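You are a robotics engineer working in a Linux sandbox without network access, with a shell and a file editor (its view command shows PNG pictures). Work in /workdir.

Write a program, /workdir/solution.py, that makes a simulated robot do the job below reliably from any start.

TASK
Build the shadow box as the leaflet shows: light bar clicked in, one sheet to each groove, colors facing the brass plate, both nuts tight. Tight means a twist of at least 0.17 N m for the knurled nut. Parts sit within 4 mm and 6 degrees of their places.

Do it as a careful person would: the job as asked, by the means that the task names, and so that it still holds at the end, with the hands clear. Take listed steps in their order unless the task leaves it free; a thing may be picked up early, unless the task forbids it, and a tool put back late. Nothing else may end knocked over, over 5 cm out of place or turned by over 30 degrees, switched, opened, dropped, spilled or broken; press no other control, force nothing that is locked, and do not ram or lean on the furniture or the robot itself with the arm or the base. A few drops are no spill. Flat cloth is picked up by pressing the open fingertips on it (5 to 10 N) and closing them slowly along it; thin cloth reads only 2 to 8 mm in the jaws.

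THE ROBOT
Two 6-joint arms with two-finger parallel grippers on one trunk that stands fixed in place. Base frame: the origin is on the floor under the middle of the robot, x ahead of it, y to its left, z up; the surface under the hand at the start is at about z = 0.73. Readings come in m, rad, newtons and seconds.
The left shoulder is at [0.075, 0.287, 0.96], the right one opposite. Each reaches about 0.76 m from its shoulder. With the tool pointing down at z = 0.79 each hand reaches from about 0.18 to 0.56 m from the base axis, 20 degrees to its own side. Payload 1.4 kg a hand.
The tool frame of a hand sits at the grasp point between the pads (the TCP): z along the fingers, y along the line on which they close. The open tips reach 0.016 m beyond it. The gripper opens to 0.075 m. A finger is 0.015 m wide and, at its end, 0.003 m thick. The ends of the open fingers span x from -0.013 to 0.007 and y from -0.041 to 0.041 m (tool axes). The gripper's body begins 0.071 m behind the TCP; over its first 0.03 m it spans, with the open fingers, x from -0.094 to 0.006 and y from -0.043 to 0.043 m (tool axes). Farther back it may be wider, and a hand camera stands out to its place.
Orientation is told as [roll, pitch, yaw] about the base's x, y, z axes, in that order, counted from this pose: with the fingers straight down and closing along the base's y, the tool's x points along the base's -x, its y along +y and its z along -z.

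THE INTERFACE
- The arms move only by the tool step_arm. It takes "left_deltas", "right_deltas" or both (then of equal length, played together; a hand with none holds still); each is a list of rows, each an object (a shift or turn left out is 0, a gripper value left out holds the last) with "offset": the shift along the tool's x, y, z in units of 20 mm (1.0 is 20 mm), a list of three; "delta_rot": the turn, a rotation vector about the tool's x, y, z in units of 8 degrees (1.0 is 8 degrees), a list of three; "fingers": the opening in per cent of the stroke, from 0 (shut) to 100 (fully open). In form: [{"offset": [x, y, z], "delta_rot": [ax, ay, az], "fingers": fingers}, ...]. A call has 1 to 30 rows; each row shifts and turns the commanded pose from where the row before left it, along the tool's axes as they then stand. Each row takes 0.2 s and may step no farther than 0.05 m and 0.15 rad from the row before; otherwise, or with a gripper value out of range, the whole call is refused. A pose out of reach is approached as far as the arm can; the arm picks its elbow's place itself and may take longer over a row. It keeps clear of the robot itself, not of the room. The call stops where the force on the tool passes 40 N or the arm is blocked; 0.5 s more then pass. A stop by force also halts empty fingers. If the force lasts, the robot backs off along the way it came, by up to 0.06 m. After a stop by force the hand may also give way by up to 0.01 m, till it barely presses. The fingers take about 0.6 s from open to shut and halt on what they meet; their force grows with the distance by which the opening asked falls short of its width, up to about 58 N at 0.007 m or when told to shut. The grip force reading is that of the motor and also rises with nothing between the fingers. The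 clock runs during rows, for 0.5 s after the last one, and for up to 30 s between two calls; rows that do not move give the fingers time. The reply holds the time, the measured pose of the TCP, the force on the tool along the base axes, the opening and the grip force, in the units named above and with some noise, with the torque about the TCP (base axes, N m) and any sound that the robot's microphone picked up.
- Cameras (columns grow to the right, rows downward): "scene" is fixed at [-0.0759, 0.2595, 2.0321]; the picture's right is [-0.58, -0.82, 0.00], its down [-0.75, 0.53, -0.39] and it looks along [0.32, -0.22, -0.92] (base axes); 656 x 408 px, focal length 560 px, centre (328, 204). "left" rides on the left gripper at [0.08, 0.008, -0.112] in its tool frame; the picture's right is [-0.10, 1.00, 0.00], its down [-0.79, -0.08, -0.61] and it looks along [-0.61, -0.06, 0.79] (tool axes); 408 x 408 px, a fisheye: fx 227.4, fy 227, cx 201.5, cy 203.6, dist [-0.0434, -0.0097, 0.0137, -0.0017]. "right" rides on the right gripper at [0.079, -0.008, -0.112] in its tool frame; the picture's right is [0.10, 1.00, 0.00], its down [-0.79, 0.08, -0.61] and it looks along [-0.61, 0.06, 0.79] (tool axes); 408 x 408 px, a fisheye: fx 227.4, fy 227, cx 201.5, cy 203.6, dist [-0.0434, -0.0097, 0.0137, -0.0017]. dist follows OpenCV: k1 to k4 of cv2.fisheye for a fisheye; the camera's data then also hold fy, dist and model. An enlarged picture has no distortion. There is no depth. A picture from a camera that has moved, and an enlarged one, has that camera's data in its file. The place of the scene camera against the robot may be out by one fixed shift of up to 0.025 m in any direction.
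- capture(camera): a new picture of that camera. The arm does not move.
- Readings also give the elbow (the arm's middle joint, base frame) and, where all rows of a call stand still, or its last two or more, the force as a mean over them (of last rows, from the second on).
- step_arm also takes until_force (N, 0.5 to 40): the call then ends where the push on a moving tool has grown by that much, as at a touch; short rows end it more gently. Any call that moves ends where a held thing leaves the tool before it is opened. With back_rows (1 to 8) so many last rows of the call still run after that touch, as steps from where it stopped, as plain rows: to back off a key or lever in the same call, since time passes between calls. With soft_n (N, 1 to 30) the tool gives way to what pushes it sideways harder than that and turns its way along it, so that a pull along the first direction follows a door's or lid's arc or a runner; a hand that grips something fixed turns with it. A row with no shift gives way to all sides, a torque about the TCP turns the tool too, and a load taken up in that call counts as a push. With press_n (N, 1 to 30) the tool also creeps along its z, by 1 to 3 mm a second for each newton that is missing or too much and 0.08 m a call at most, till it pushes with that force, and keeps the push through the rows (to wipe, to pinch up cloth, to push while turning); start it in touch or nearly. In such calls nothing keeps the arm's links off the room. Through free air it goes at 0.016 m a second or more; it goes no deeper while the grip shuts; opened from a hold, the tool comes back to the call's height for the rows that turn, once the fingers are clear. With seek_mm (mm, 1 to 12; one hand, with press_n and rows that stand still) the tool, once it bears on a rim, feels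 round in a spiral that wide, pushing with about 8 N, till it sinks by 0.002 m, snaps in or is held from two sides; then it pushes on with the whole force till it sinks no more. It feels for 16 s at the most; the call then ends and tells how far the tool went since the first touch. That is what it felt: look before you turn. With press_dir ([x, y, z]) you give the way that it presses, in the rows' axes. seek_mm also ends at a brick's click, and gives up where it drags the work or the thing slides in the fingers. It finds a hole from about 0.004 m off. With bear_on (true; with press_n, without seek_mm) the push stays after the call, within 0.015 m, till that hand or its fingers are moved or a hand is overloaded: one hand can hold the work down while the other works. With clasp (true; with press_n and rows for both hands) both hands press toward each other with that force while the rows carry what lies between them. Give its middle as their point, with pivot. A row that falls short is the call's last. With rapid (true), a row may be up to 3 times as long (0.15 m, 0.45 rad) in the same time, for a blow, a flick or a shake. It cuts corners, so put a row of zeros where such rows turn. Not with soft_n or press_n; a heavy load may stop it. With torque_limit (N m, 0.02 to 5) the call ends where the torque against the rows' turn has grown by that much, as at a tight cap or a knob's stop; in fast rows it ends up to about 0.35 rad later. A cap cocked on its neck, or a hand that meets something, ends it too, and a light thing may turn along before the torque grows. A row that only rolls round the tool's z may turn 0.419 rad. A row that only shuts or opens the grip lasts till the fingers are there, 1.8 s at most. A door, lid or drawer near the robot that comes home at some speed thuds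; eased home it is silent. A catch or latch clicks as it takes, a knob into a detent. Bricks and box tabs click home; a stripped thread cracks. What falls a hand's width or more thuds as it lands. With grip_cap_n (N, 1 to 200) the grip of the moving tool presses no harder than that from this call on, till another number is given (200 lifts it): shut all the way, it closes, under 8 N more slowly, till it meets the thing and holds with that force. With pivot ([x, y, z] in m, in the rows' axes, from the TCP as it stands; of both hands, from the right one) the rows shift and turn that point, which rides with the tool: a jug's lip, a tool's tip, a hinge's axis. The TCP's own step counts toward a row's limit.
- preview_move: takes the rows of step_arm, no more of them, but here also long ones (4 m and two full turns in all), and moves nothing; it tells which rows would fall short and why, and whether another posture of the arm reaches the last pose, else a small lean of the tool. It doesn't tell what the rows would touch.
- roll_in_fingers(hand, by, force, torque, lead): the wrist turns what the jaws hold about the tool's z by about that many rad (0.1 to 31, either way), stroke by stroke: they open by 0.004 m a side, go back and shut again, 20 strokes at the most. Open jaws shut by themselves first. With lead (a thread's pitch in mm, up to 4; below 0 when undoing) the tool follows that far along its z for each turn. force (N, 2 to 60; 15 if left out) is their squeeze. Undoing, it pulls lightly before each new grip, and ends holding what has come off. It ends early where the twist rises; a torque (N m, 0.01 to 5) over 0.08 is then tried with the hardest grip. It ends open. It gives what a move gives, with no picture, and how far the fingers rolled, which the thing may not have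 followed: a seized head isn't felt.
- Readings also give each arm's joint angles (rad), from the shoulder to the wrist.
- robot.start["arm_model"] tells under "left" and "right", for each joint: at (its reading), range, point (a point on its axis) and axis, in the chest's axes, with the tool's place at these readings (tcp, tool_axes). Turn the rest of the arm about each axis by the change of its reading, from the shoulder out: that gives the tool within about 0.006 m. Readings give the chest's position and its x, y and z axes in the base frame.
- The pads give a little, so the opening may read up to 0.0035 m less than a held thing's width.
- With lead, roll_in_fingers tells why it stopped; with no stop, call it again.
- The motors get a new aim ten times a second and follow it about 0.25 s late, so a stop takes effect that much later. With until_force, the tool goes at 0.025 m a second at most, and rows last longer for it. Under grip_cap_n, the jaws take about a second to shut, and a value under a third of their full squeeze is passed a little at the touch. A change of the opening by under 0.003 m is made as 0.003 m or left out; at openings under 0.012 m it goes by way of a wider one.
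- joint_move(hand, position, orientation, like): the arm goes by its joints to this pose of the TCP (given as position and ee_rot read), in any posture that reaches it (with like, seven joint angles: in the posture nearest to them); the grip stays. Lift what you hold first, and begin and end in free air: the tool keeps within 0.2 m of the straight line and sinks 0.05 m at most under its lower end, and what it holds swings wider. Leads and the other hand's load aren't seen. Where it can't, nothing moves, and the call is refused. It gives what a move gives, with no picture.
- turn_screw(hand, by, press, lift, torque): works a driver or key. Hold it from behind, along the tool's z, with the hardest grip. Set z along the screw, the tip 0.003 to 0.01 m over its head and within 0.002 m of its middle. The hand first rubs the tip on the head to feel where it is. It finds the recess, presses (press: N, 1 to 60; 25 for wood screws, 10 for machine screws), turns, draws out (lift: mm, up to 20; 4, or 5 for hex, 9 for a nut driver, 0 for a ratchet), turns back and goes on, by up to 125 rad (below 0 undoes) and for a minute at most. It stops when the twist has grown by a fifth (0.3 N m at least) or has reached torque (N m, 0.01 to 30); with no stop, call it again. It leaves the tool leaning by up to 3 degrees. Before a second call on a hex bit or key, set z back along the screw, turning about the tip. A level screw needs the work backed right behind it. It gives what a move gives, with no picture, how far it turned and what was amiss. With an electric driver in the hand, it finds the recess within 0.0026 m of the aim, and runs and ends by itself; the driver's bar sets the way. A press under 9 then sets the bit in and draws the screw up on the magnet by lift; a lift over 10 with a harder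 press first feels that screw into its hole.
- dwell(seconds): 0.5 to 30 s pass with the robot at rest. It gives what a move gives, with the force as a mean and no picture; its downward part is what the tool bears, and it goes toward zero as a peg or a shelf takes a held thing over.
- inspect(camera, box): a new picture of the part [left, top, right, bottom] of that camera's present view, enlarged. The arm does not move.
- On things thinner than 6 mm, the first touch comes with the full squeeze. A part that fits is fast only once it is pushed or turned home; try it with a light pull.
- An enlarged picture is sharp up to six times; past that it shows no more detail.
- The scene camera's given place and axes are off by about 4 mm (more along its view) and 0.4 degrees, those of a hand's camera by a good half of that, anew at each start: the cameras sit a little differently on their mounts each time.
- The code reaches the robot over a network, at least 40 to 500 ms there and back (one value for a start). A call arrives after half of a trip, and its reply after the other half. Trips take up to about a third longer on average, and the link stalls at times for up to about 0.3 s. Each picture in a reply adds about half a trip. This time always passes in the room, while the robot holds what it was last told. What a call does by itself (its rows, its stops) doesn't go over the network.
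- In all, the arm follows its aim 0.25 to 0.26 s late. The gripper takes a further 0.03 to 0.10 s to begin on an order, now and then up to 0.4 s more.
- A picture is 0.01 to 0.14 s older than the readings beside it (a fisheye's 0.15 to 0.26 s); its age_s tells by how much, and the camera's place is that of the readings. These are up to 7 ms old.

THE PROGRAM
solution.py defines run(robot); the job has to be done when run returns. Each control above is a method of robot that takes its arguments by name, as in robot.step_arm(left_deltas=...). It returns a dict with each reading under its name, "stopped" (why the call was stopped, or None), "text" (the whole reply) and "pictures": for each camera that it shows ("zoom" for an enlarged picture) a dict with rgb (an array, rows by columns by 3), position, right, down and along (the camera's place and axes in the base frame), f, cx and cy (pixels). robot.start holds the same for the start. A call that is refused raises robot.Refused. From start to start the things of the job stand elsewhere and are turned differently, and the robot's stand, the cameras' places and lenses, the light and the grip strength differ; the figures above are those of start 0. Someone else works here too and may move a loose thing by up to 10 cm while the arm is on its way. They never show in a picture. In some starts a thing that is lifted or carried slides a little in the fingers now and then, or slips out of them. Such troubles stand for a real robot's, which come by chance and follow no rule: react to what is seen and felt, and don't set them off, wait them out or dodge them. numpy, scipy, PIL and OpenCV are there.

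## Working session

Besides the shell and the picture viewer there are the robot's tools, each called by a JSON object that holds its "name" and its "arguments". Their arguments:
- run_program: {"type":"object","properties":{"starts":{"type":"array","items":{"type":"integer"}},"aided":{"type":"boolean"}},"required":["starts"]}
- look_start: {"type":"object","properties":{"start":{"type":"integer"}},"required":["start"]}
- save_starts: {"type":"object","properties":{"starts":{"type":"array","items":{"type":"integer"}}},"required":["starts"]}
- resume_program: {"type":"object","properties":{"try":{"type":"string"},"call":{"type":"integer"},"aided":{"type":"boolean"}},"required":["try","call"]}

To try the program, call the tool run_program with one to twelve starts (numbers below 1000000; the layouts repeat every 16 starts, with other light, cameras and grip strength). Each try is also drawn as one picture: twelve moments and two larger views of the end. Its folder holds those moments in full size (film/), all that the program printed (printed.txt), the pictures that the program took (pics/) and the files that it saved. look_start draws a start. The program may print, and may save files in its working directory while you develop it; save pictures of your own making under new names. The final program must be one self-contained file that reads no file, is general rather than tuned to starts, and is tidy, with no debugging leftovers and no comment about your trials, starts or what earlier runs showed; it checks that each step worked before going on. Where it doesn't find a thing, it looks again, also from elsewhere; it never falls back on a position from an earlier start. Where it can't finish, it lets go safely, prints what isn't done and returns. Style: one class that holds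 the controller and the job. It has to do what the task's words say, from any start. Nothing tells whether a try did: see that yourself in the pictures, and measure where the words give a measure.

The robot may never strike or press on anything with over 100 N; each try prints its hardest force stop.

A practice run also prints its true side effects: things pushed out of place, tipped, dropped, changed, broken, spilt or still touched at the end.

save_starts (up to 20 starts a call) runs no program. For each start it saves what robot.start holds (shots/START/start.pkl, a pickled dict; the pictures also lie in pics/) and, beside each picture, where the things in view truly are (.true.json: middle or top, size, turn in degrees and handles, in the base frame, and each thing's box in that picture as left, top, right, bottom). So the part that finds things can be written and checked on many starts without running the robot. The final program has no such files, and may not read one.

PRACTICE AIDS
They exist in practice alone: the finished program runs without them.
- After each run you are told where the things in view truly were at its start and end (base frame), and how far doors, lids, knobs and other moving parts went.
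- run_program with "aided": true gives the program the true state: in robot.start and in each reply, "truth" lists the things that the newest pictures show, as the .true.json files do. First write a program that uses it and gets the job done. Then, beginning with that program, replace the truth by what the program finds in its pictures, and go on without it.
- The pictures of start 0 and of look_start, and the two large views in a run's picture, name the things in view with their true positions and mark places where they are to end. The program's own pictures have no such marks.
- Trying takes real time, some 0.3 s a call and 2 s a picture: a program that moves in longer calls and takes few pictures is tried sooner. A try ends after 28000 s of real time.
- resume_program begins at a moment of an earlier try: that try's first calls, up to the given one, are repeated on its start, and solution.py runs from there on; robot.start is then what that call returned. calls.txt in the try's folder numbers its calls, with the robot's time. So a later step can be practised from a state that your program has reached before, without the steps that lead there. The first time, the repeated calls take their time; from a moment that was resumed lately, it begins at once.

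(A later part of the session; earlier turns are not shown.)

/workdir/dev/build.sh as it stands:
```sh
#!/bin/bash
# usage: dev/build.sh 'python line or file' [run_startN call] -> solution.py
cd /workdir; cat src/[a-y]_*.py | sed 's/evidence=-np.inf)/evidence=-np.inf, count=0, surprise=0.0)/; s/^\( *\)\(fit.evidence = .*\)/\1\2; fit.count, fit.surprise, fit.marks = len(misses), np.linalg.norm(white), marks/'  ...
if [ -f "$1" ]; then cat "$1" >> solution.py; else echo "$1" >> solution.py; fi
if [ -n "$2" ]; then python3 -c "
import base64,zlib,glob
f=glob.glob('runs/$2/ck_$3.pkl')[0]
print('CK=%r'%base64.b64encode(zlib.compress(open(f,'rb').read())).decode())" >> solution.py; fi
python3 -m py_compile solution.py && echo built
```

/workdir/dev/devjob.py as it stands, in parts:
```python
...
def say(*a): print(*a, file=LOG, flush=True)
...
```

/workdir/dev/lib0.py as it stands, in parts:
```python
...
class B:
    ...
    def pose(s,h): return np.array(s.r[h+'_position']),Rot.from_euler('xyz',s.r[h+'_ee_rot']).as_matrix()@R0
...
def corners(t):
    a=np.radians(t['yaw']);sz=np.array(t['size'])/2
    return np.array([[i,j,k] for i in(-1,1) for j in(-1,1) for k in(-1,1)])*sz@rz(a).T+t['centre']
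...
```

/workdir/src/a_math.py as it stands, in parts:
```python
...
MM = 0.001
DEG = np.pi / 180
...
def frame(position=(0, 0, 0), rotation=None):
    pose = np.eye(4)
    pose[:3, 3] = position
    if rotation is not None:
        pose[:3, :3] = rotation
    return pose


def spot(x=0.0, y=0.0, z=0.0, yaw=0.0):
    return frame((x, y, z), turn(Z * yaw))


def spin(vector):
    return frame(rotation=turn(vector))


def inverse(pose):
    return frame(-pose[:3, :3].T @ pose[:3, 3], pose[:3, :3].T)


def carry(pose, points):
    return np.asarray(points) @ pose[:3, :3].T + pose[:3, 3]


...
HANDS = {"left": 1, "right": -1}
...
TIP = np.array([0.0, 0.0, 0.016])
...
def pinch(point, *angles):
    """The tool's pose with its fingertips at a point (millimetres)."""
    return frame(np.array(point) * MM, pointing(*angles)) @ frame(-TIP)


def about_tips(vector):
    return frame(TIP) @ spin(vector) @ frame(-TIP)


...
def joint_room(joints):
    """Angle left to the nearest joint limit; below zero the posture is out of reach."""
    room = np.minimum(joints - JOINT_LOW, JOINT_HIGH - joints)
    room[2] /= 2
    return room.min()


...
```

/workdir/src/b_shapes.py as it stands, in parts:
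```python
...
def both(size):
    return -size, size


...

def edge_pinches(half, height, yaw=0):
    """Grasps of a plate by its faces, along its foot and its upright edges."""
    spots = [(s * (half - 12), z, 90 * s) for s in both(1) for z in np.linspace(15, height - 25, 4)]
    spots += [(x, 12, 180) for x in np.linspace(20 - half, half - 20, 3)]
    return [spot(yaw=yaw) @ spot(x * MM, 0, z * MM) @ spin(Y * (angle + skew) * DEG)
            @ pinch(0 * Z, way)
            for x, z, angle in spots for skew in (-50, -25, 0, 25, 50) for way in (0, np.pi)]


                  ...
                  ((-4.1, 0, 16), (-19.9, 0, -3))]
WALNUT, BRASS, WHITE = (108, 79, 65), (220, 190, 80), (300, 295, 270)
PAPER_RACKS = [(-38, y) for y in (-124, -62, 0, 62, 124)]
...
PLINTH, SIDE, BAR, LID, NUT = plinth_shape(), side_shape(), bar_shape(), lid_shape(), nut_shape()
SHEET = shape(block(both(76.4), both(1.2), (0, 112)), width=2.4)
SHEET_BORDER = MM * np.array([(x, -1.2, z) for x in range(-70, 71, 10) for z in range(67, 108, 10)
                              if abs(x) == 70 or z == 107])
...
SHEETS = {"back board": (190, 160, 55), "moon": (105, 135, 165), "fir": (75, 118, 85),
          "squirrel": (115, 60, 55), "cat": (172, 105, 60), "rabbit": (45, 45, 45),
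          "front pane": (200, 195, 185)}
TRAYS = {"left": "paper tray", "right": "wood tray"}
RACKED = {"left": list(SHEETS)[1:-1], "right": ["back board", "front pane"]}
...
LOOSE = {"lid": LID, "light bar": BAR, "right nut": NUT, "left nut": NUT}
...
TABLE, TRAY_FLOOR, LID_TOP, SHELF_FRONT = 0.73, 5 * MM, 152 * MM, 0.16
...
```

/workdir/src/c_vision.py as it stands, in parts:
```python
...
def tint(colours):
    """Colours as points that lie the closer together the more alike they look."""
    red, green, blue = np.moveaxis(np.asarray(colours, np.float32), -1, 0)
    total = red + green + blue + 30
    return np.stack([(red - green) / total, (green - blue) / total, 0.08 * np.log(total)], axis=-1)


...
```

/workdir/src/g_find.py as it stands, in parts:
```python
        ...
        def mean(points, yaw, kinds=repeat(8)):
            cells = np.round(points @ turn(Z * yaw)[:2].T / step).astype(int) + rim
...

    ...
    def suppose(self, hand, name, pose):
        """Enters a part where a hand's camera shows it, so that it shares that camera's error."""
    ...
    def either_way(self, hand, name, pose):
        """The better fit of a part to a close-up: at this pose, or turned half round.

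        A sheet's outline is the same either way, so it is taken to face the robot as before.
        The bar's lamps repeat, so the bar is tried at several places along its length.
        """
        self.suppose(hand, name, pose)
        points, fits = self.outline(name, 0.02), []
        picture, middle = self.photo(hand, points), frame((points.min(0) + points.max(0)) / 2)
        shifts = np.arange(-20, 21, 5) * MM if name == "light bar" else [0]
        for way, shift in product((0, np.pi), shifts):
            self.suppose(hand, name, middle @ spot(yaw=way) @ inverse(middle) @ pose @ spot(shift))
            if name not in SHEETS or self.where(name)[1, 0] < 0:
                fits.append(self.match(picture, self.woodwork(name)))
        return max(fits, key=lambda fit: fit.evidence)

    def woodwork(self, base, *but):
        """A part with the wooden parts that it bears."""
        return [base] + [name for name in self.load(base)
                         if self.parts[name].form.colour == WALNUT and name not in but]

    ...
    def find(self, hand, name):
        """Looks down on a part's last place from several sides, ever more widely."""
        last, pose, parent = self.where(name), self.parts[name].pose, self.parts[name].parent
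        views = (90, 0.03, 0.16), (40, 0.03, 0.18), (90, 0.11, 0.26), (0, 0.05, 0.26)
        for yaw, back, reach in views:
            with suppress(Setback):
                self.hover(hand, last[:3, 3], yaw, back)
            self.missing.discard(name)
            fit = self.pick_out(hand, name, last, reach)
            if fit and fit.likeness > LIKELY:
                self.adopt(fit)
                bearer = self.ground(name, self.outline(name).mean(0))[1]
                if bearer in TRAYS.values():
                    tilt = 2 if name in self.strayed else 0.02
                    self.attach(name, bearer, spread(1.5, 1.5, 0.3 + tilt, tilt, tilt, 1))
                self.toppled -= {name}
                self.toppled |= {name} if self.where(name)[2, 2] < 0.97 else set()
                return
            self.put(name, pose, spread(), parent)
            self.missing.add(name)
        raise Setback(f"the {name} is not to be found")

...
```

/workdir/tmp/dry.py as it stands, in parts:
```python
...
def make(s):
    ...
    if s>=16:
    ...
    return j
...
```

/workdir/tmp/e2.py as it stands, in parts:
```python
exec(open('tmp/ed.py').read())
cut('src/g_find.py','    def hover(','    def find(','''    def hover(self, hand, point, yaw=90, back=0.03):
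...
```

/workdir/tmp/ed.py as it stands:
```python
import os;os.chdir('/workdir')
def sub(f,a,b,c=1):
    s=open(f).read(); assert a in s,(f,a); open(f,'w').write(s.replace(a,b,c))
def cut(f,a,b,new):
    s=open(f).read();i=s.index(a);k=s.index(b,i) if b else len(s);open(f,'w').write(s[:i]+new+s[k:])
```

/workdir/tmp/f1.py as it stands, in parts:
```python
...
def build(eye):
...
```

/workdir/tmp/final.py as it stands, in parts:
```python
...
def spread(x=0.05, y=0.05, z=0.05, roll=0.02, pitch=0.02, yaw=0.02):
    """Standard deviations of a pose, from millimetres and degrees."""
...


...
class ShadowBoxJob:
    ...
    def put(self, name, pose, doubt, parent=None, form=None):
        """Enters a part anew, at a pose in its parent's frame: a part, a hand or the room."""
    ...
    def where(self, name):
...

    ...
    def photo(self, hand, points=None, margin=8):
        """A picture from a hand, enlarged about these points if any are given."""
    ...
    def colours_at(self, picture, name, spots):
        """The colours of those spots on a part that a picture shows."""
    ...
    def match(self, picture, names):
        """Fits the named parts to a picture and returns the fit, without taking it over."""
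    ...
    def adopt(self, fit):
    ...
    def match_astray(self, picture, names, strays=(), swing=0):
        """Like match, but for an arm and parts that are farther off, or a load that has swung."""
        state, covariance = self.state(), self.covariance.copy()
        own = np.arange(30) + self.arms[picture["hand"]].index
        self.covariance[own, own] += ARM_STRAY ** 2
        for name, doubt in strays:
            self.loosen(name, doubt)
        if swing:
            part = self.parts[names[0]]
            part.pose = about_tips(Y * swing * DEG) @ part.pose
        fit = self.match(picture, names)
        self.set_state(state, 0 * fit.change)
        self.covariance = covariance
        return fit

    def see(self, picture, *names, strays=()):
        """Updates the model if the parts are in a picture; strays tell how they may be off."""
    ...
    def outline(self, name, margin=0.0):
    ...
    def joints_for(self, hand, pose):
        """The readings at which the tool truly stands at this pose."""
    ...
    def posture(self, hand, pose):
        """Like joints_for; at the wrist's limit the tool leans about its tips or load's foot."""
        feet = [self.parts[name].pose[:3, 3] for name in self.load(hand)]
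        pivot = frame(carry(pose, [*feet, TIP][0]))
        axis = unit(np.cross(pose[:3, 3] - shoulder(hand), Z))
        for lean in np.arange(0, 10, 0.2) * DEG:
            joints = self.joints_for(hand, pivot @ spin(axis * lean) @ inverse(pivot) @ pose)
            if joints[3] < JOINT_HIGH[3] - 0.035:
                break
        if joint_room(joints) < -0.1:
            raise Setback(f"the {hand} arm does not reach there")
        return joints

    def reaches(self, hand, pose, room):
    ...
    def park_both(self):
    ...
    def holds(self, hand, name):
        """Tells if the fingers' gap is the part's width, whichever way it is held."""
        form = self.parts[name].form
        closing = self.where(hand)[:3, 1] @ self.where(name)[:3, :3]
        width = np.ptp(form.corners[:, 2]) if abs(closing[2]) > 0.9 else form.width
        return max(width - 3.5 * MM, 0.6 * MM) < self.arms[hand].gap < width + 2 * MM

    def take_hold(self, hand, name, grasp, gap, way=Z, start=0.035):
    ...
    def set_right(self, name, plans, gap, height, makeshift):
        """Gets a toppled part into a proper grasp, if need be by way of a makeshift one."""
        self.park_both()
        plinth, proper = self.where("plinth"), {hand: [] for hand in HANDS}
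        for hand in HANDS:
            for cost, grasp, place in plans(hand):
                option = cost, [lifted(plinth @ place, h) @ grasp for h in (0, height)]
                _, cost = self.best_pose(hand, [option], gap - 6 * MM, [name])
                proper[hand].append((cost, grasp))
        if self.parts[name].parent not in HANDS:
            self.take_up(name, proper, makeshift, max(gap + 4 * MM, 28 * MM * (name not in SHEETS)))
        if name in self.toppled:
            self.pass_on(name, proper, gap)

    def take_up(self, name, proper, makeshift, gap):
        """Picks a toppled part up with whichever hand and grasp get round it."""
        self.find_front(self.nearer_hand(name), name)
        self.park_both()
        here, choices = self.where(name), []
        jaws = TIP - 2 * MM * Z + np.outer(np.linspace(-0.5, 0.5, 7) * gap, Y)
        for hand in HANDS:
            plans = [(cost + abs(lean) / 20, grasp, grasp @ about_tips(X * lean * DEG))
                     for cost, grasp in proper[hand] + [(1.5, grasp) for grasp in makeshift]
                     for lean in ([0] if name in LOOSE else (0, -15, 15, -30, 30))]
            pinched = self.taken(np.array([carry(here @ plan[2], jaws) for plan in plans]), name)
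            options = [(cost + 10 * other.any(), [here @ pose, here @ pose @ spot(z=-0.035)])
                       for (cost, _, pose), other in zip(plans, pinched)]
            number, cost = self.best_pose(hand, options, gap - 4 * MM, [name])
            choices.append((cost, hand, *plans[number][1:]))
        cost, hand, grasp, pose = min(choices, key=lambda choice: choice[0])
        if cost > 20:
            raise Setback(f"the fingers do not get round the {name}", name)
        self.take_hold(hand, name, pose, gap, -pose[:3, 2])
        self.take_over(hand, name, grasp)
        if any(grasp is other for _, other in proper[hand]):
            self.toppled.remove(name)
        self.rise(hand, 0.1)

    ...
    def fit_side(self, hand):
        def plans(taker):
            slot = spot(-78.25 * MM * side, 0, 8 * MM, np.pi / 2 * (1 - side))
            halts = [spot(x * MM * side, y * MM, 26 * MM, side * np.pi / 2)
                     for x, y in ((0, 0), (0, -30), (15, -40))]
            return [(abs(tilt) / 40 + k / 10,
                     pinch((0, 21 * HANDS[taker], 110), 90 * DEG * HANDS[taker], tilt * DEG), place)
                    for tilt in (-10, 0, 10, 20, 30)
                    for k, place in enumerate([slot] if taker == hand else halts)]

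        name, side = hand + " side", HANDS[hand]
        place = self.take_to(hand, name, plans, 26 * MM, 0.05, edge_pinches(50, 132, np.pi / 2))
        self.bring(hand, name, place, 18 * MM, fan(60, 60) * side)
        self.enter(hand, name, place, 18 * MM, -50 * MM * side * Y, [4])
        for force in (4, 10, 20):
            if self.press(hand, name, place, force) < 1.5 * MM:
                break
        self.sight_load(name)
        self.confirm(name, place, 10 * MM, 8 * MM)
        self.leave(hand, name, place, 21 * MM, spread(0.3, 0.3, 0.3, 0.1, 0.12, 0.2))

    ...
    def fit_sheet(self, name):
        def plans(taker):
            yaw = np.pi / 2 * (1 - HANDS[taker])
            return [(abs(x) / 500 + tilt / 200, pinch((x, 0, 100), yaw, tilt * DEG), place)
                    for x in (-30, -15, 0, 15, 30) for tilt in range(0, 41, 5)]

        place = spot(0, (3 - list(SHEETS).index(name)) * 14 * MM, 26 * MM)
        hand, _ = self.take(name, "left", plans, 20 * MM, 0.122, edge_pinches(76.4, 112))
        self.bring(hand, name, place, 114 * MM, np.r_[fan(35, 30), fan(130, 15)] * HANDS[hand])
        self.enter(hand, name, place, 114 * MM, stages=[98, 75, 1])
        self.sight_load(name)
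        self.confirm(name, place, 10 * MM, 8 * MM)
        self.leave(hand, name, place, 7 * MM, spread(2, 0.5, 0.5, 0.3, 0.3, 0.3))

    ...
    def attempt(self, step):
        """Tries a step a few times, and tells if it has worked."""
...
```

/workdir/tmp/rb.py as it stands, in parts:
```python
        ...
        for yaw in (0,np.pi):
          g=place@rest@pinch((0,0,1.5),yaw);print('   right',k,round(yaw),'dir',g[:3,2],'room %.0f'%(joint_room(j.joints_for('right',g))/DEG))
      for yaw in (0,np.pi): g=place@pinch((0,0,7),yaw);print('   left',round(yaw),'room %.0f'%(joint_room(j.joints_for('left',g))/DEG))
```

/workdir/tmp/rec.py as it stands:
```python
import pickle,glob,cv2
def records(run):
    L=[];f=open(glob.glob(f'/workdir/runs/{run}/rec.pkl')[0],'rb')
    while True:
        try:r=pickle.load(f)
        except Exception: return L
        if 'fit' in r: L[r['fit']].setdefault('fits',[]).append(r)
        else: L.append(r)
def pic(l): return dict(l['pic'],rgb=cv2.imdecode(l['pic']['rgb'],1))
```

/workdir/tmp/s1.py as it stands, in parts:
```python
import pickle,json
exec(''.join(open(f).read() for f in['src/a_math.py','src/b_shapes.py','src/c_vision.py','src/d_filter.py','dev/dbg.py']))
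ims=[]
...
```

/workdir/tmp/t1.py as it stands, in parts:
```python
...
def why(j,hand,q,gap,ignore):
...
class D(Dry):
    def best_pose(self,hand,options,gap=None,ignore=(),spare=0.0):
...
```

{"name": "resume_program", "arguments": {"try": "054_start61", "call": 243, "aided": true}}

```text
start 61: the program ran to its end; ended at 629 s after 125 calls; force stops 0; side effects: none; picture: runs/056_start61/film.png
truly, at the start (base frame, m): shadow box plinth middle [0.424, -0.09, 0.813], turned -104.0 degrees; grooved side middle [0.335, 0.095, 0.801], turned -90.0 degrees; grooved side middle [0.485, 0.095, 0.801], turned -90.0 degrees; rabbit paper-cut middle [0.412, 0.228, 0.791], turned -90.0 degrees; cat paper-cut middle [0.536, 0.228, 0.791], turned -90.0 degrees; squirrel paper-cut middle [0.288, 0.228, 0.791], turned -90.0 degrees; fir paper-cut middle [0.474, 0.228, 0.791], turned -90.0 degrees; moon paper-cut middle [0.349, 0.228, 0.791], turned -90.0 degrees; front pane middle [0.489, -0.4, 0.791], turned -90.0 degrees; back board middle [0.539, -0.4, 0.791], turned -90.0 degrees; shadow box lid middle [0.327, -0.4, 0.753], turned -90.0 degrees; light bar middle [0.434, -0.4, 0.744], turned -90.0 degrees; knurled nut middle [0.43, -0.289, 0.742], turned 80.0 degrees; knurled nut middle [0.456, -0.489, 0.742], turned 117.0 degrees; paper-cut tray middle [0.41, 0.19, 0.742], turned -90.0 degrees; woodwork tray middle [0.41, -0.4, 0.742], turned -90.0 degrees
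truly, at the end (base frame, m): shadow box plinth middle [0.292, -0.081, 0.813], turned -91.0 degrees; grooved side middle [0.294, -0.001, 0.805], turned -91.0 degrees; grooved side middle [0.29, -0.16, 0.805], turned 89.0 degrees; rabbit paper-cut middle [0.469, 0.228, 0.747], turned -90.0 degrees; cat paper-cut middle [0.606, 0.226, 0.739], turned -90.0 degrees; squirrel paper-cut middle [0.339, 0.232, 0.756], turned -90.0 degrees; fir paper-cut middle [0.396, -0.003, 0.766], turned -115.0 degrees; moon paper-cut middle [0.492, -0.047, 0.731], turned -119.0 degrees; front pane middle [0.301, -0.093, 0.881], turned -105.0 degrees; back board middle [0.603, -0.395, 0.739], turned -90.0 degrees; shadow box lid middle [0.327, -0.4, 0.753], turned -90.0 degrees; light bar middle [0.326, -0.081, 0.762], turned -91.0 degrees; knurled nut middle [0.43, -0.289, 0.742], turned 80.0 degrees; knurled nut middle [0.456, -0.489, 0.742], turned 117.0 degrees; woodwork tray middle [0.41, -0.4, 0.742], turned -90.0 degrees; paper-cut tray middle [0.41, 0.19, 0.742], turned -90.0 degrees
```

```bash
cd /workdir && grep -E '@@|^!!' runs/056_start61/log.txt | cut -c1-200; python3 tmp/w.py 4 0.8 056_61=$(grep '@@' runs/056_start61/log.txt | awk '{print $NF}' | paste -sd,) raw
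```

```text
!! back board: the right arm has stopped: out of reach
@@ back board from [ 537. -330.  832.] [([0.603, -0.395, 0.739], -90.0, 98, [0.73, 0.749])] 2
!! front pane: the right arm has stopped: out of reach
@@ front pane from [ 303. -104.  940.] [([0.301, -0.093, 0.881], -105.0, 46, [0.79, 0.971])] 5
!! cat: the left arm has stopped: out of reach
@@ cat from [538. 227. 806.] [([0.606, 0.226, 0.739], -90.0, 98, [0.73, 0.748])] 8
!! fir: the left arm has stopped: out of reach
@@ fir from [326. -63. 908.] [([0.364, -0.005, 0.79], -90.0, 20, [0.73, 0.85])] 11
!! moon: the left arm has stopped: out of reach
@@ moon from [315. -81. 909.] [([0.492, -0.047, 0.731], -119.0, 90, [0.73, 0.732])] 14
!! squirrel: the left arm has stopped: out of reach
@@ squirrel from [271. 228. 832.] [([0.339, 0.232, 0.756], -90.0, 90, [0.755, 0.757])] 17
!! rabbit: the left arm has stopped: out of reach
@@ rabbit from [402. 229. 858.] [([0.469, 0.228, 0.747], -90.0, 101, [0.735, 0.758])] 20
```

View /workdir/tmp/m.png

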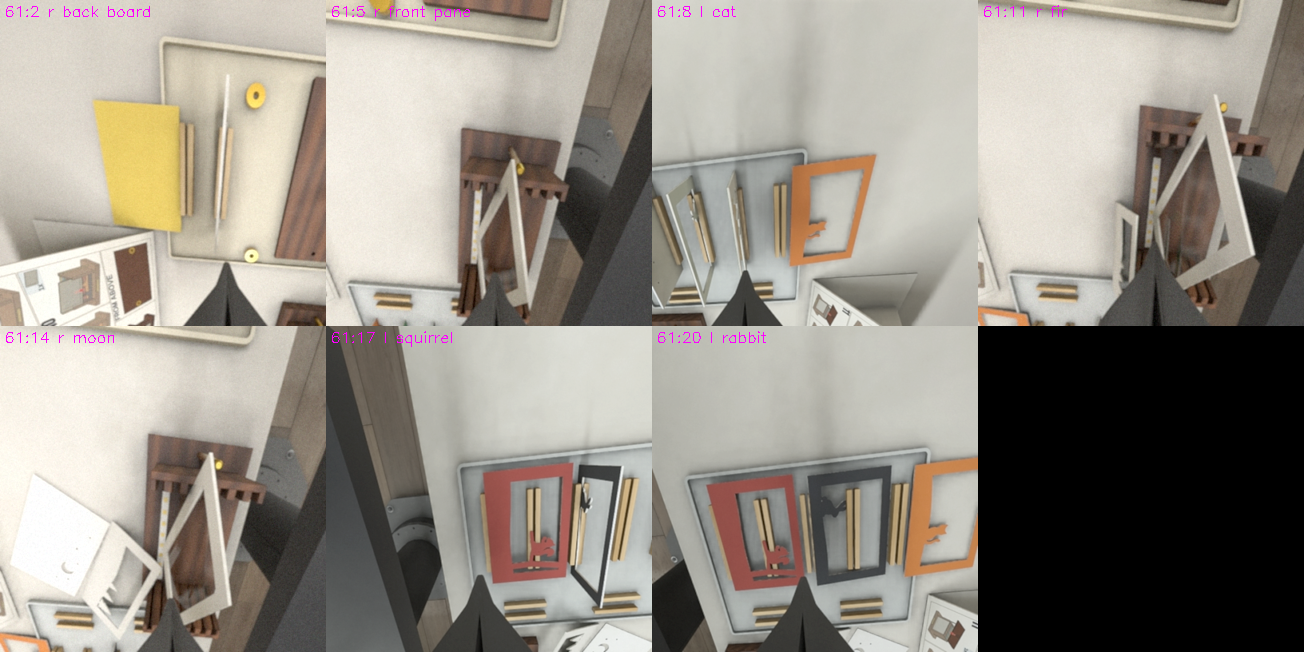

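```bash
cd /workdir && cat > tmp/t3.py <<'E'
import sys;sys.path.insert(0,'tmp')
from t1 import *
def lying(c,yaw,tilt): return spot(*c,yaw*DEG)@spin(-X*tilt*DEG)@spot(z=-.056)
CASES={'back board':([.603,-.395,.739],-90,98),'cat':([.606,.226,.739],-90,98),'squirrel':([.339,.232,.756],-90,90),'rabbit':([.469,.228,.747],-90,101),'fir':([.397,-.08,.746],-92,-106),'moon':([.47,.228,.747],-90,-101),'front pane':([.55,-.4,.752],-90,95)}
def pinches(d):
    spots=[(s*(76.4-d),z,90*s) for s in both(1) for z in np.linspace(9,103,7)]+[(x,z,a) for x in np.linspace(-66,66,5) for z,a in ((d,180),(112-d,0))]
    return [((x,z,a,skew,way),spot(x*MM,0,z*MM)@spin(Y*(a+skew)*DEG)@pinch(0*Z,way*DEG)) for x,z,a in spots for skew in (-50,-25,0,25,50) for way in (0,180)]
for dx in (0,-.05):
  for name,(c,yaw,tilt) in CASES.items():
    j=make(13);x,y,_=j.middle
    for t in TRAYS.values():j.parts[t].pose[0,3]+=dx
    j.put('plinth',spot(.292,-.08,TABLE,-np.pi/2),spread())
    for s in both(1):j.put(('left' if s>0 else 'right')+' side',spot(-78.25*MM*s,0,8*MM,np.pi/2*(1-s)),spread(),'plinth')
    j.missing|={n for n in SHEETS if n!=name}|{'light bar'}
    j.put(name,lying(np.add(c,(dx*(name!='fir'),0,0)),yaw,tilt),spread());here=j.where(name)
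    for hand in HANDS:
        P=[(k,l,g@about_tips(X*l*DEG)) for k,g in pinches(9) for l in (-40,-30,-20,20,30,40)]
        P=[p for p in P if j.reaches(hand,here@p[2],.02) and (here@p[2])[2,2]<-.2]
        if not P:continue
        opts=[(abs(l)/40,[here@g,here@g@spot(z=-.035)]) for k,l,g in P]
        n,cost=j.best_pose(hand,opts,.014,[name]);q=j.joints_for(hand,opts[n][1][0])
        print(dx,name,hand,len(P),'cost %.1f'%cost,np.round(P[n][0]),P[n][1],'room %.0f'%(joint_room(q)/DEG),why(j,hand,q,.014,[name]))
E
python3 tmp/t3.py
```

```text
0 back board right 165 cost 1.2 [-66.   9. 180.   0.   0.] -30 room 24 [(1.7, 'wood tray', '[ 7. 10. 16.]'), (6.7, 'F0', '[ 7. 10. 16.]')]
0 cat left 168 cost 1.2 [ 66.   9. 180.   0. 180.] 40 room 34 [(2.9, 'paper tray', '[  7. -10.  16.]'), (7.9, 'F0', '[  7. -10.  16.]')]
0 cat right 83 cost 1.3 [ 66.   9. 180. -25. 180.] 40 room 13 [(2.6, 'paper tray', '[ -4. -10.  16.]'), (7.6, 'F0', '[ -4. -10.  16.]')]
0 squirrel left 218 cost 0.6 [-67.  72. -90. -25.   0.] -20 room 20 [(5.6, 'F0', '[-95.  44. -62.]'), (6.3, 'paper tray', '[ 7. 14. -4.]')]
0 squirrel right 199 cost 16.5 [ 67.  72.  90.   0. 180.] 40 room 34 [(3.8, 'left side', 'link9'), (6.7, 'plinth', '[  72.  -20. -137.]')]
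0 rabbit left 180 cost 0.5 [-67.   9. -90. -50.   0.] -20 room 20 [(7.1, 'F0', '[-95.  44. -62.]'), (7.7, 'paper tray', '[ 7.  7. 16.]')]
0 rabbit right 163 cost 1.0 [67.  9. 90. 50.  0.] -40 room 34 [(10.4, 'paper tray', '[-15.   7.   5.]'), (17.5, 'F0', '[ 7. 10. 16.]')]
0 fir left 141 cost 0.8 [-67.  25. -90. -25. 180.] -30 room 23 [(12.8, 'paper tray', '[  8.  44. -62.]'), (14.2, 'F0', '[ 7. 10. 16.]')]
0 fir right 143 cost 0.7 [67. 40. 90. 25.  0.] 20 room 20 [(6.2, 'lid', '[ 104.  -20. -105.]'), (8.9, 'F0', '[  7. -10.  16.]')]
0 moon left 137 cost 0.8 [-67.   9. -90.  25. 180.] -30 room 24 [(7.5, 'paper tray', '[ 7. 14. -4.]'), (14.1, 'F0', '[  8.  44. -62.]')]
0 moon right 143 cost 1.0 [ 67.   9.  90. -25.   0.] 40 room 26 [(8.2, 'paper tray', '[  7. -32. -42.]'), (15.7, 'F0', '[  7. -10.  16.]')]
0 front pane right 188 cost 0.8 [-67.   9. -90. -25.   0.] -30 room 30 [(10.0, 'wood tray', '[ 7. -7. 16.]'), (16.4, 'F0', '[-4. 10. 16.]')]
-0.05 back board right 184 cost 1.2 [-66.   9. 180.   0.   0.] -30 room 17 [(1.7, 'wood tray', '[ 7. 10. 16.]'), (6.7, 'F0', '[ 7. 10. 16.]')]
-0.05 cat left 181 cost 1.2 [ 66.   9. 180.   0. 180.] 40 room 28 [(2.9, 'paper tray', '[  7. -10.  16.]'), (7.9, 'F0', '[  7. -10.  16.]')]
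-0.05 cat right 126 cost 1.3 [ 67.  40.  90.  50. 180.] 40 room 21 [(2.6, 'paper tray', '[  2. -14.  -4.]'), (2.9, 'F0', '[ -4. -10.  16.]')]
-0.05 squirrel left 293 cost 0.7 [-67.  40. -90.   0. 180.] 20 room 9 [(5.6, 'F0', '[-95. -44. -62.]'), (6.0, 'paper tray', '[-23. -14.  -3.]')]
-0.05 squirrel right 199 cost 89.6 [ 67.   9.  90. -25. 180.] 40 room 35 [(-6.4, 'plinth', 'link6'), (1.2, 'left side', '[ -27.  -23. -200.]')]
-0.05 rabbit left 183 cost 0.6 [-67.   9. -90. -50.   0.] -20 room 16 [(7.1, 'F0', '[-95.  44. -62.]'), (7.7, 'paper tray', '[ 7.  7. 16.]')]
-0.05 rabbit right 172 cost 1.2 [67. 56. 90. 50.  0.] -40 room 34 [(3.6, 'paper tray', '[ 7. 10. 16.]'), (8.6, 'F0', '[ 7. 10. 16.]')]
-0.05 fir left 141 cost 0.6 [-67.   9. -90. -25. 180.] -20 room 12 [(7.8, 'paper tray', '[  8.  44. -62.]'), (17.6, 'F0', '[ 7. 10. 16.]')]
-0.05 fir right 143 cost 0.6 [67. 40. 90. 25.  0.] 20 room 20 [(7.5, 'right nut', '[  92.  -20. -105.]'), (8.9, 'F0', '[  7. -10.  16.]')]
-0.05 moon left 168 cost 0.8 [-67.   9. -90.  25. 180.] -30 room 24 [(7.5, 'paper tray', '[ 7. 14. -4.]'), (14.1, 'F0', '[  8.  44. -62.]')]
-0.05 moon right 156 cost 1.0 [ 67.   9.  90. -25.   0.] 40 room 34 [(8.2, 'paper tray', '[  7. -32. -42.]'), (10.1, 'left side', 'link3')]
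-0.05 front pane left 14 cost 18523.7 [-66.   9. 180.  50.   0.] -30 room 4 [(-18.1, 'right side', 'link3'), (2.9, 'plinth', 'link5')]
-0.05 front pane right 184 cost 0.8 [-67.   9. -90. -25.   0.] -30 room 30 [(10.0, 'wood tray', '[ 7. -7. 16.]'), (16.4, 'F0', '[-4. 10. 16.]')]
```

```bash
cd /workdir && cat > tmp/e1.py <<'E'
exec(open('tmp/ed.py').read())
B,D,M,F,G,H,I,J,K=['src/'+n+'.py' for n in 'b_shapes d_filter e_motion f_plan g_find h_hold i_seat j_steps k_main'.split()]
sub(B,'(0, 112)), width=2.4)','(0, 112)), width=2.4, fallen=(85, 70, 40))')
cut(B,'def edge_pinches','    return [spot(yaw=yaw)','''def edge_pinches(half, highest, yaw=0):
    """Grasps of a plate by its faces, along its foot and its upright edges."""
    spots = [(s * (half - 12), z, 90 * s) for s in both(1) for z in np.linspace(12, highest, 4)]
    spots += [(x, 12, 180) for x in (12 - half, 0, half - 12)]
''')
sub(J,'edge_pinches(50, 132,','edge_pinches(50, 107,')
sub(J,'edge_pinches(76.4, 112)','edge_pinches(76.4, 100)')
sub('src/a_math.py','''def about_tips(vector):
    return frame(TIP) @ spin(vector) @ frame(-TIP)''','''def about(point, vector):
    return frame(point) @ spin(vector) @ frame(-point)''')
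sub(D,'about_tips(Y * swing * DEG)','about(TIP, Y * swing * DEG)')
cut(G,'''        A sheet's outline is the same''','''        The bar's lamps''','')
cut(G,'''        picture, middle = self.photo(hand, points), frame(''','''        return max(fits, key=lambda fit: fit.evidence)''','''        picture, middle = self.photo(hand, points), (points.min(0) + points.max(0)) / 2
        shifts = np.arange(-20, 21, 5) * MM if name == "light bar" else [0]
        for way, shift in product([0] if name in SHEETS else (0, np.pi), shifts):
            self.suppose(hand, name, about(middle, Z * way) @ pose @ spot(shift))
            fits.append(self.match(picture, self.woodwork(name)))
''')
sub(G,'''    def woodwork(self''','''    def tell_face(self, hand, name):
        """Settles how a fallen sheet lies: its ends as before, and its colour on its front."""
        def colouring(side):
            tints = tint(self.colours_at(picture, name, SHEET_BORDER * (1, side, 1)))
            own, white = (np.linalg.norm(tints - tint(colour), axis=1)
                          for colour in (SHEETS[name], SHEETS["front pane"]))
            return np.sign(white - own).sum()

        picture, pose = self.photo(hand, self.outline(name)), self.where(name)
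        middle, swapped = SHEET.corners.mean(0), pose[1, 0] > 0
        if swapped:
            pose = pose @ about(middle, Z * np.pi)
        if (colouring(-1) > colouring(1)) != swapped:
            pose = pose @ about(middle, X * np.pi)
        self.suppose(hand, name, pose)
        self.see(picture, name)

    def woodwork(self''')
sub(G,'''                self.adopt(fit)
                bearer =''','''                self.adopt(fit)
                if name in SHEETS:
                    self.tell_face(hand, name)
                bearer =''')
sub(H,'''            self.take_up(name, proper, makeshift, max(gap + 4 * MM, 28 * MM * (name not in SHEETS)))
''','''            opening = 18 * MM if name in SHEETS else max(gap + 4 * MM, 28 * MM)
            self.take_up(name, proper, makeshift, opening)
''')
sub(H,'''grasp @ about_tips(X * lean * DEG))''','''grasp @ about(TIP - 4 * MM * Z, X * lean * DEG))''')
sub(H,'''(0, -15, 15, -30, 30))]''','''range(-40, 41, 10))]''')
sub(H,'''        return max(width - 3.5 * MM, 0.6 * MM) < self.arms[hand].gap < width + 2 * MM
''','''        slant = 8 * MM * (name in self.toppled - LOOSE.keys())
        return max(width - 3.5 * MM, 0.6 * MM) < self.arms[hand].gap < width + slant + 2 * MM
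''')
sub(H,'''"""Tells if the fingers' gap is the part's width, whichever way it is held."""''','''"""Tells if the fingers' gap is the part's width; a fallen plate may be held aslant."""''')
E
python3 tmp/e1.py; grep -n "about_tips\|about=\|about\b" src/*.py | grep -v '"""' | cut -c1-140; sed -n '/def either_way/,/def tell_face/p' src/g_find.py
```

```text
src/a_math.py:134:def about(point, vector):
src/d_filter.py:319:            part.pose = about(TIP, Y * swing * DEG) @ part.pose
src/d_filter.py:344:    def look(self, hand, *names, about=None, strays=()):
src/d_filter.py:346:        picture = self.photo(hand, self.outline(names[0], 0.015) if about is None else about)
src/d_filter.py:353:        self.look(hand, hand, about=tips)
src/g_find.py:55:            self.suppose(hand, name, about(middle, Z * way) @ pose @ spot(shift))
src/g_find.py:70:            pose = pose @ about(middle, Z * np.pi)
src/g_find.py:72:            pose = pose @ about(middle, X * np.pi)
src/h_hold.py:109:            plans = [(cost + abs(lean) / 20, grasp, grasp @ about(TIP - 4 * MM * Z, X * lean * DEG))
src/i_seat.py:22:        about = np.vstack([self.outline(name), middle + 0.06 * np.vstack([COMPASS, Z, -Z])])
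src/i_seat.py:26:                seen += self.look(camera, name, *self.woodwork("plinth", name), about=about,
    def either_way(self, hand, name, pose):
        """The better fit of a part to a close-up: at this pose, or turned half round.

        The bar's lamps repeat, so the bar is tried at several places along its length.
        """
        self.suppose(hand, name, pose)
        points, fits = self.outline(name, 0.02), []
        picture, middle = self.photo(hand, points), (points.min(0) + points.max(0)) / 2
        shifts = np.arange(-20, 21, 5) * MM if name == "light bar" else [0]
        for way, shift in product([0] if name in SHEETS else (0, np.pi), shifts):
            self.suppose(hand, name, about(middle, Z * way) @ pose @ spot(shift))
            fits.append(self.match(picture, self.woodwork(name)))
        return max(fits, key=lambda fit: fit.evidence)

    def tell_face(self, hand, name):
```

```bash
cd /workdir && sed -i -E 's/\babout\((point|TIP|middle)/swivel(\1/g' src/*.py && cat > tmp/e1.py <<'E'
exec(open('tmp/ed.py').read())
B,D,M,F,G,H,I,J,K=['src/'+n+'.py' for n in 'b_shapes d_filter e_motion f_plan g_find h_hold i_seat j_steps k_main'.split()]
cut(G,'    def tell_face','    def woodwork','''    def tell_face(self, hand, name, landing):
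        """Settles how a fallen sheet lies: its ends as before, and its colour on its front.

        A sheet that is alike on both faces is taken to have its foot toward its landing point.
        """
        picture, pose = self.photo(hand, self.outline(name)), self.where(name)
        faces = tint([SHEETS[name], PAPER if name in RACKED["left"] else SHEETS[name]])
        votes, middle = 0, SHEET.corners.mean(0)
        for side in both(1):
            colours = self.colours_at(picture, name, SHEET_BORDER * (1, side, 1))
            from_front, from_back = cdist(faces, tint(colours))
            votes += side * np.sign(from_back - from_front).sum()
        if pose[1, 0] > 0:
            pose, votes = pose @ swivel(middle, Z * np.pi), -votes
        if (votes or pose[:3, 2] @ (carry(pose, middle) - landing)) < 0:
            pose = pose @ swivel(middle, X * np.pi)
        self.suppose(hand, name, pose)
        self.see(picture, name)

''')
sub(G,'self.tell_face(hand, name)','self.tell_face(hand, name, np.r_[last[:2, 3], TABLE])')
sub(B,'WALNUT, BRASS, WHITE = (108, 79, 65), (220, 190, 80), (300, 295, 270)','WALNUT, BRASS, WHITE, PAPER = (108, 79, 65), (220, 190, 80), (300, 295, 270), (200, 195, 185)')
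sub(B,'"front pane": (200, 195, 185)}','"front pane": PAPER}')
sub(M,'''pivot = frame(carry(pose, [*feet, TIP][0]))''','''pivot = carry(pose, [*feet, TIP][0])''')
sub(M,'pivot @ spin(axis * lean) @ inverse(pivot) @ pose','swivel(pivot, axis * lean) @ pose')
sub(H,'''            plans = [(cost + abs(lean) / 20, grasp, grasp @ swivel(TIP - 4 * MM * Z, X * lean * DEG))
''','''            plans = [(cost + abs(lean) / 20, grasp, grasp @ swivel(0.75 * TIP, X * lean * DEG))
''')
sub(G,'''        """The better fit of a part to a close-up: at this pose, or turned half round.

        The bar's''','''        """The better fit of a part to a close-up: at this pose, or turned half round.

        A sheet's outline is the same either way, so it is tried as it is.
        The bar's''')
E
python3 tmp/e1.py; grep -n "about_tips" dev/*.py tmp/dry.py tmp/feas.py; grep '^==' runs/054_start61/log.txt | sed -n 7,12p
cat > dev/e26.py <<'E'
def body(j):
    steps = j.steps()
    for title, f in steps[:COUNT]:
        ok = j.attempt(f); say('@@', title, ok); print(title, ok)
        if not ok: break
    j.park_both(); j.robot.capture(camera='scene')
E
cat > tmp/x.sh <<'E'
#!/bin/bash
# x.sh "python line" RUN_startN CALL
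cd /workdir; (cat dev/e26.py; echo "$1") > tmp/x.py; dev/build.sh tmp/x.py $2 $3
E
chmod +x tmp/x.sh; tmp/x.sh "COUNT=1;DROPS={'squirrel':[6]}" 054_start61 334
```

```text
== slide in the back board: checkpoint 273 t=430 cpu=34
== slide in the moon: checkpoint 304 t=490 cpu=39
== slide in the fir: checkpoint 334 t=543 cpu=42
== slide in the squirrel: checkpoint 364 t=601 cpu=47
== slide in the cat: checkpoint 389 t=645 cpu=52
== slide in the rabbit: checkpoint 414 t=691 cpu=57
built
```

{"name": "resume_program", "arguments": {"try": "054_start61", "call": 334, "aided": true}}

```text
start 61: the program ran to its end; ended at 840 s after 254 calls; force stops 0; side effects: none; picture: runs/057_start61/film.png
truly, at the start (base frame, m): shadow box plinth middle [0.424, -0.09, 0.813], turned -104.0 degrees; grooved side middle [0.335, 0.095, 0.801], turned -90.0 degrees; grooved side middle [0.485, 0.095, 0.801], turned -90.0 degrees; rabbit paper-cut middle [0.412, 0.228, 0.791], turned -90.0 degrees; cat paper-cut middle [0.536, 0.228, 0.791], turned -90.0 degrees; squirrel paper-cut middle [0.288, 0.228, 0.791], turned -90.0 degrees; fir paper-cut middle [0.474, 0.228, 0.791], turned -90.0 degrees; moon paper-cut middle [0.349, 0.228, 0.791], turned -90.0 degrees; front pane middle [0.489, -0.4, 0.791], turned -90.0 degrees; back board middle [0.539, -0.4, 0.791], turned -90.0 degrees; shadow box lid middle [0.327, -0.4, 0.753], turned -90.0 degrees; light bar middle [0.434, -0.4, 0.744], turned -90.0 degrees; knurled nut middle [0.43, -0.289, 0.742], turned 80.0 degrees; knurled nut middle [0.456, -0.489, 0.742], turned 117.0 degrees; paper-cut tray middle [0.41, 0.19, 0.742], turned -90.0 degrees; woodwork tray middle [0.41, -0.4, 0.742], turned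 -90.0 degrees
truly, at the end (base frame, m): shadow box plinth middle [0.292, -0.081, 0.813], turned -91.0 degrees; grooved side middle [0.294, -0.003, 0.805], turned -91.0 degrees; grooved side middle [0.29, -0.159, 0.805], turned 89.0 degrees; rabbit paper-cut middle [0.418, 0.214, 0.791], turned -92.0 degrees; cat paper-cut middle [0.292, -0.082, 0.813], turned -91.0 degrees; squirrel paper-cut middle [0.353, 0.218, 0.756], turned -92.0 degrees; fir paper-cut middle [0.306, -0.083, 0.813], turned -91.0 degrees; moon paper-cut middle [0.32, -0.081, 0.813], turned -91.0 degrees; front pane middle [0.489, -0.4, 0.791], turned -90.0 degrees; back board middle [0.334, -0.081, 0.813], turned -91.0 degrees; shadow box lid middle [0.327, -0.4, 0.753], turned -90.0 degrees; knurled nut middle [0.43, -0.289, 0.742], turned 80.0 degrees; knurled nut middle [0.456, -0.489, 0.742], turned 117.0 degrees; woodwork tray middle [0.41, -0.4, 0.742], turned -90.0 degrees; paper-cut tray middle [0.414, 0.177, 0.742], turned -92.0 degrees
Setback: the left arm has stopped: out of reach.
Setback: the squirrel is not where it was.
Setback: the fingers have missed the squirrel.
Setback: the fingers have missed the squirrel.
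slide in the squirrel True
```

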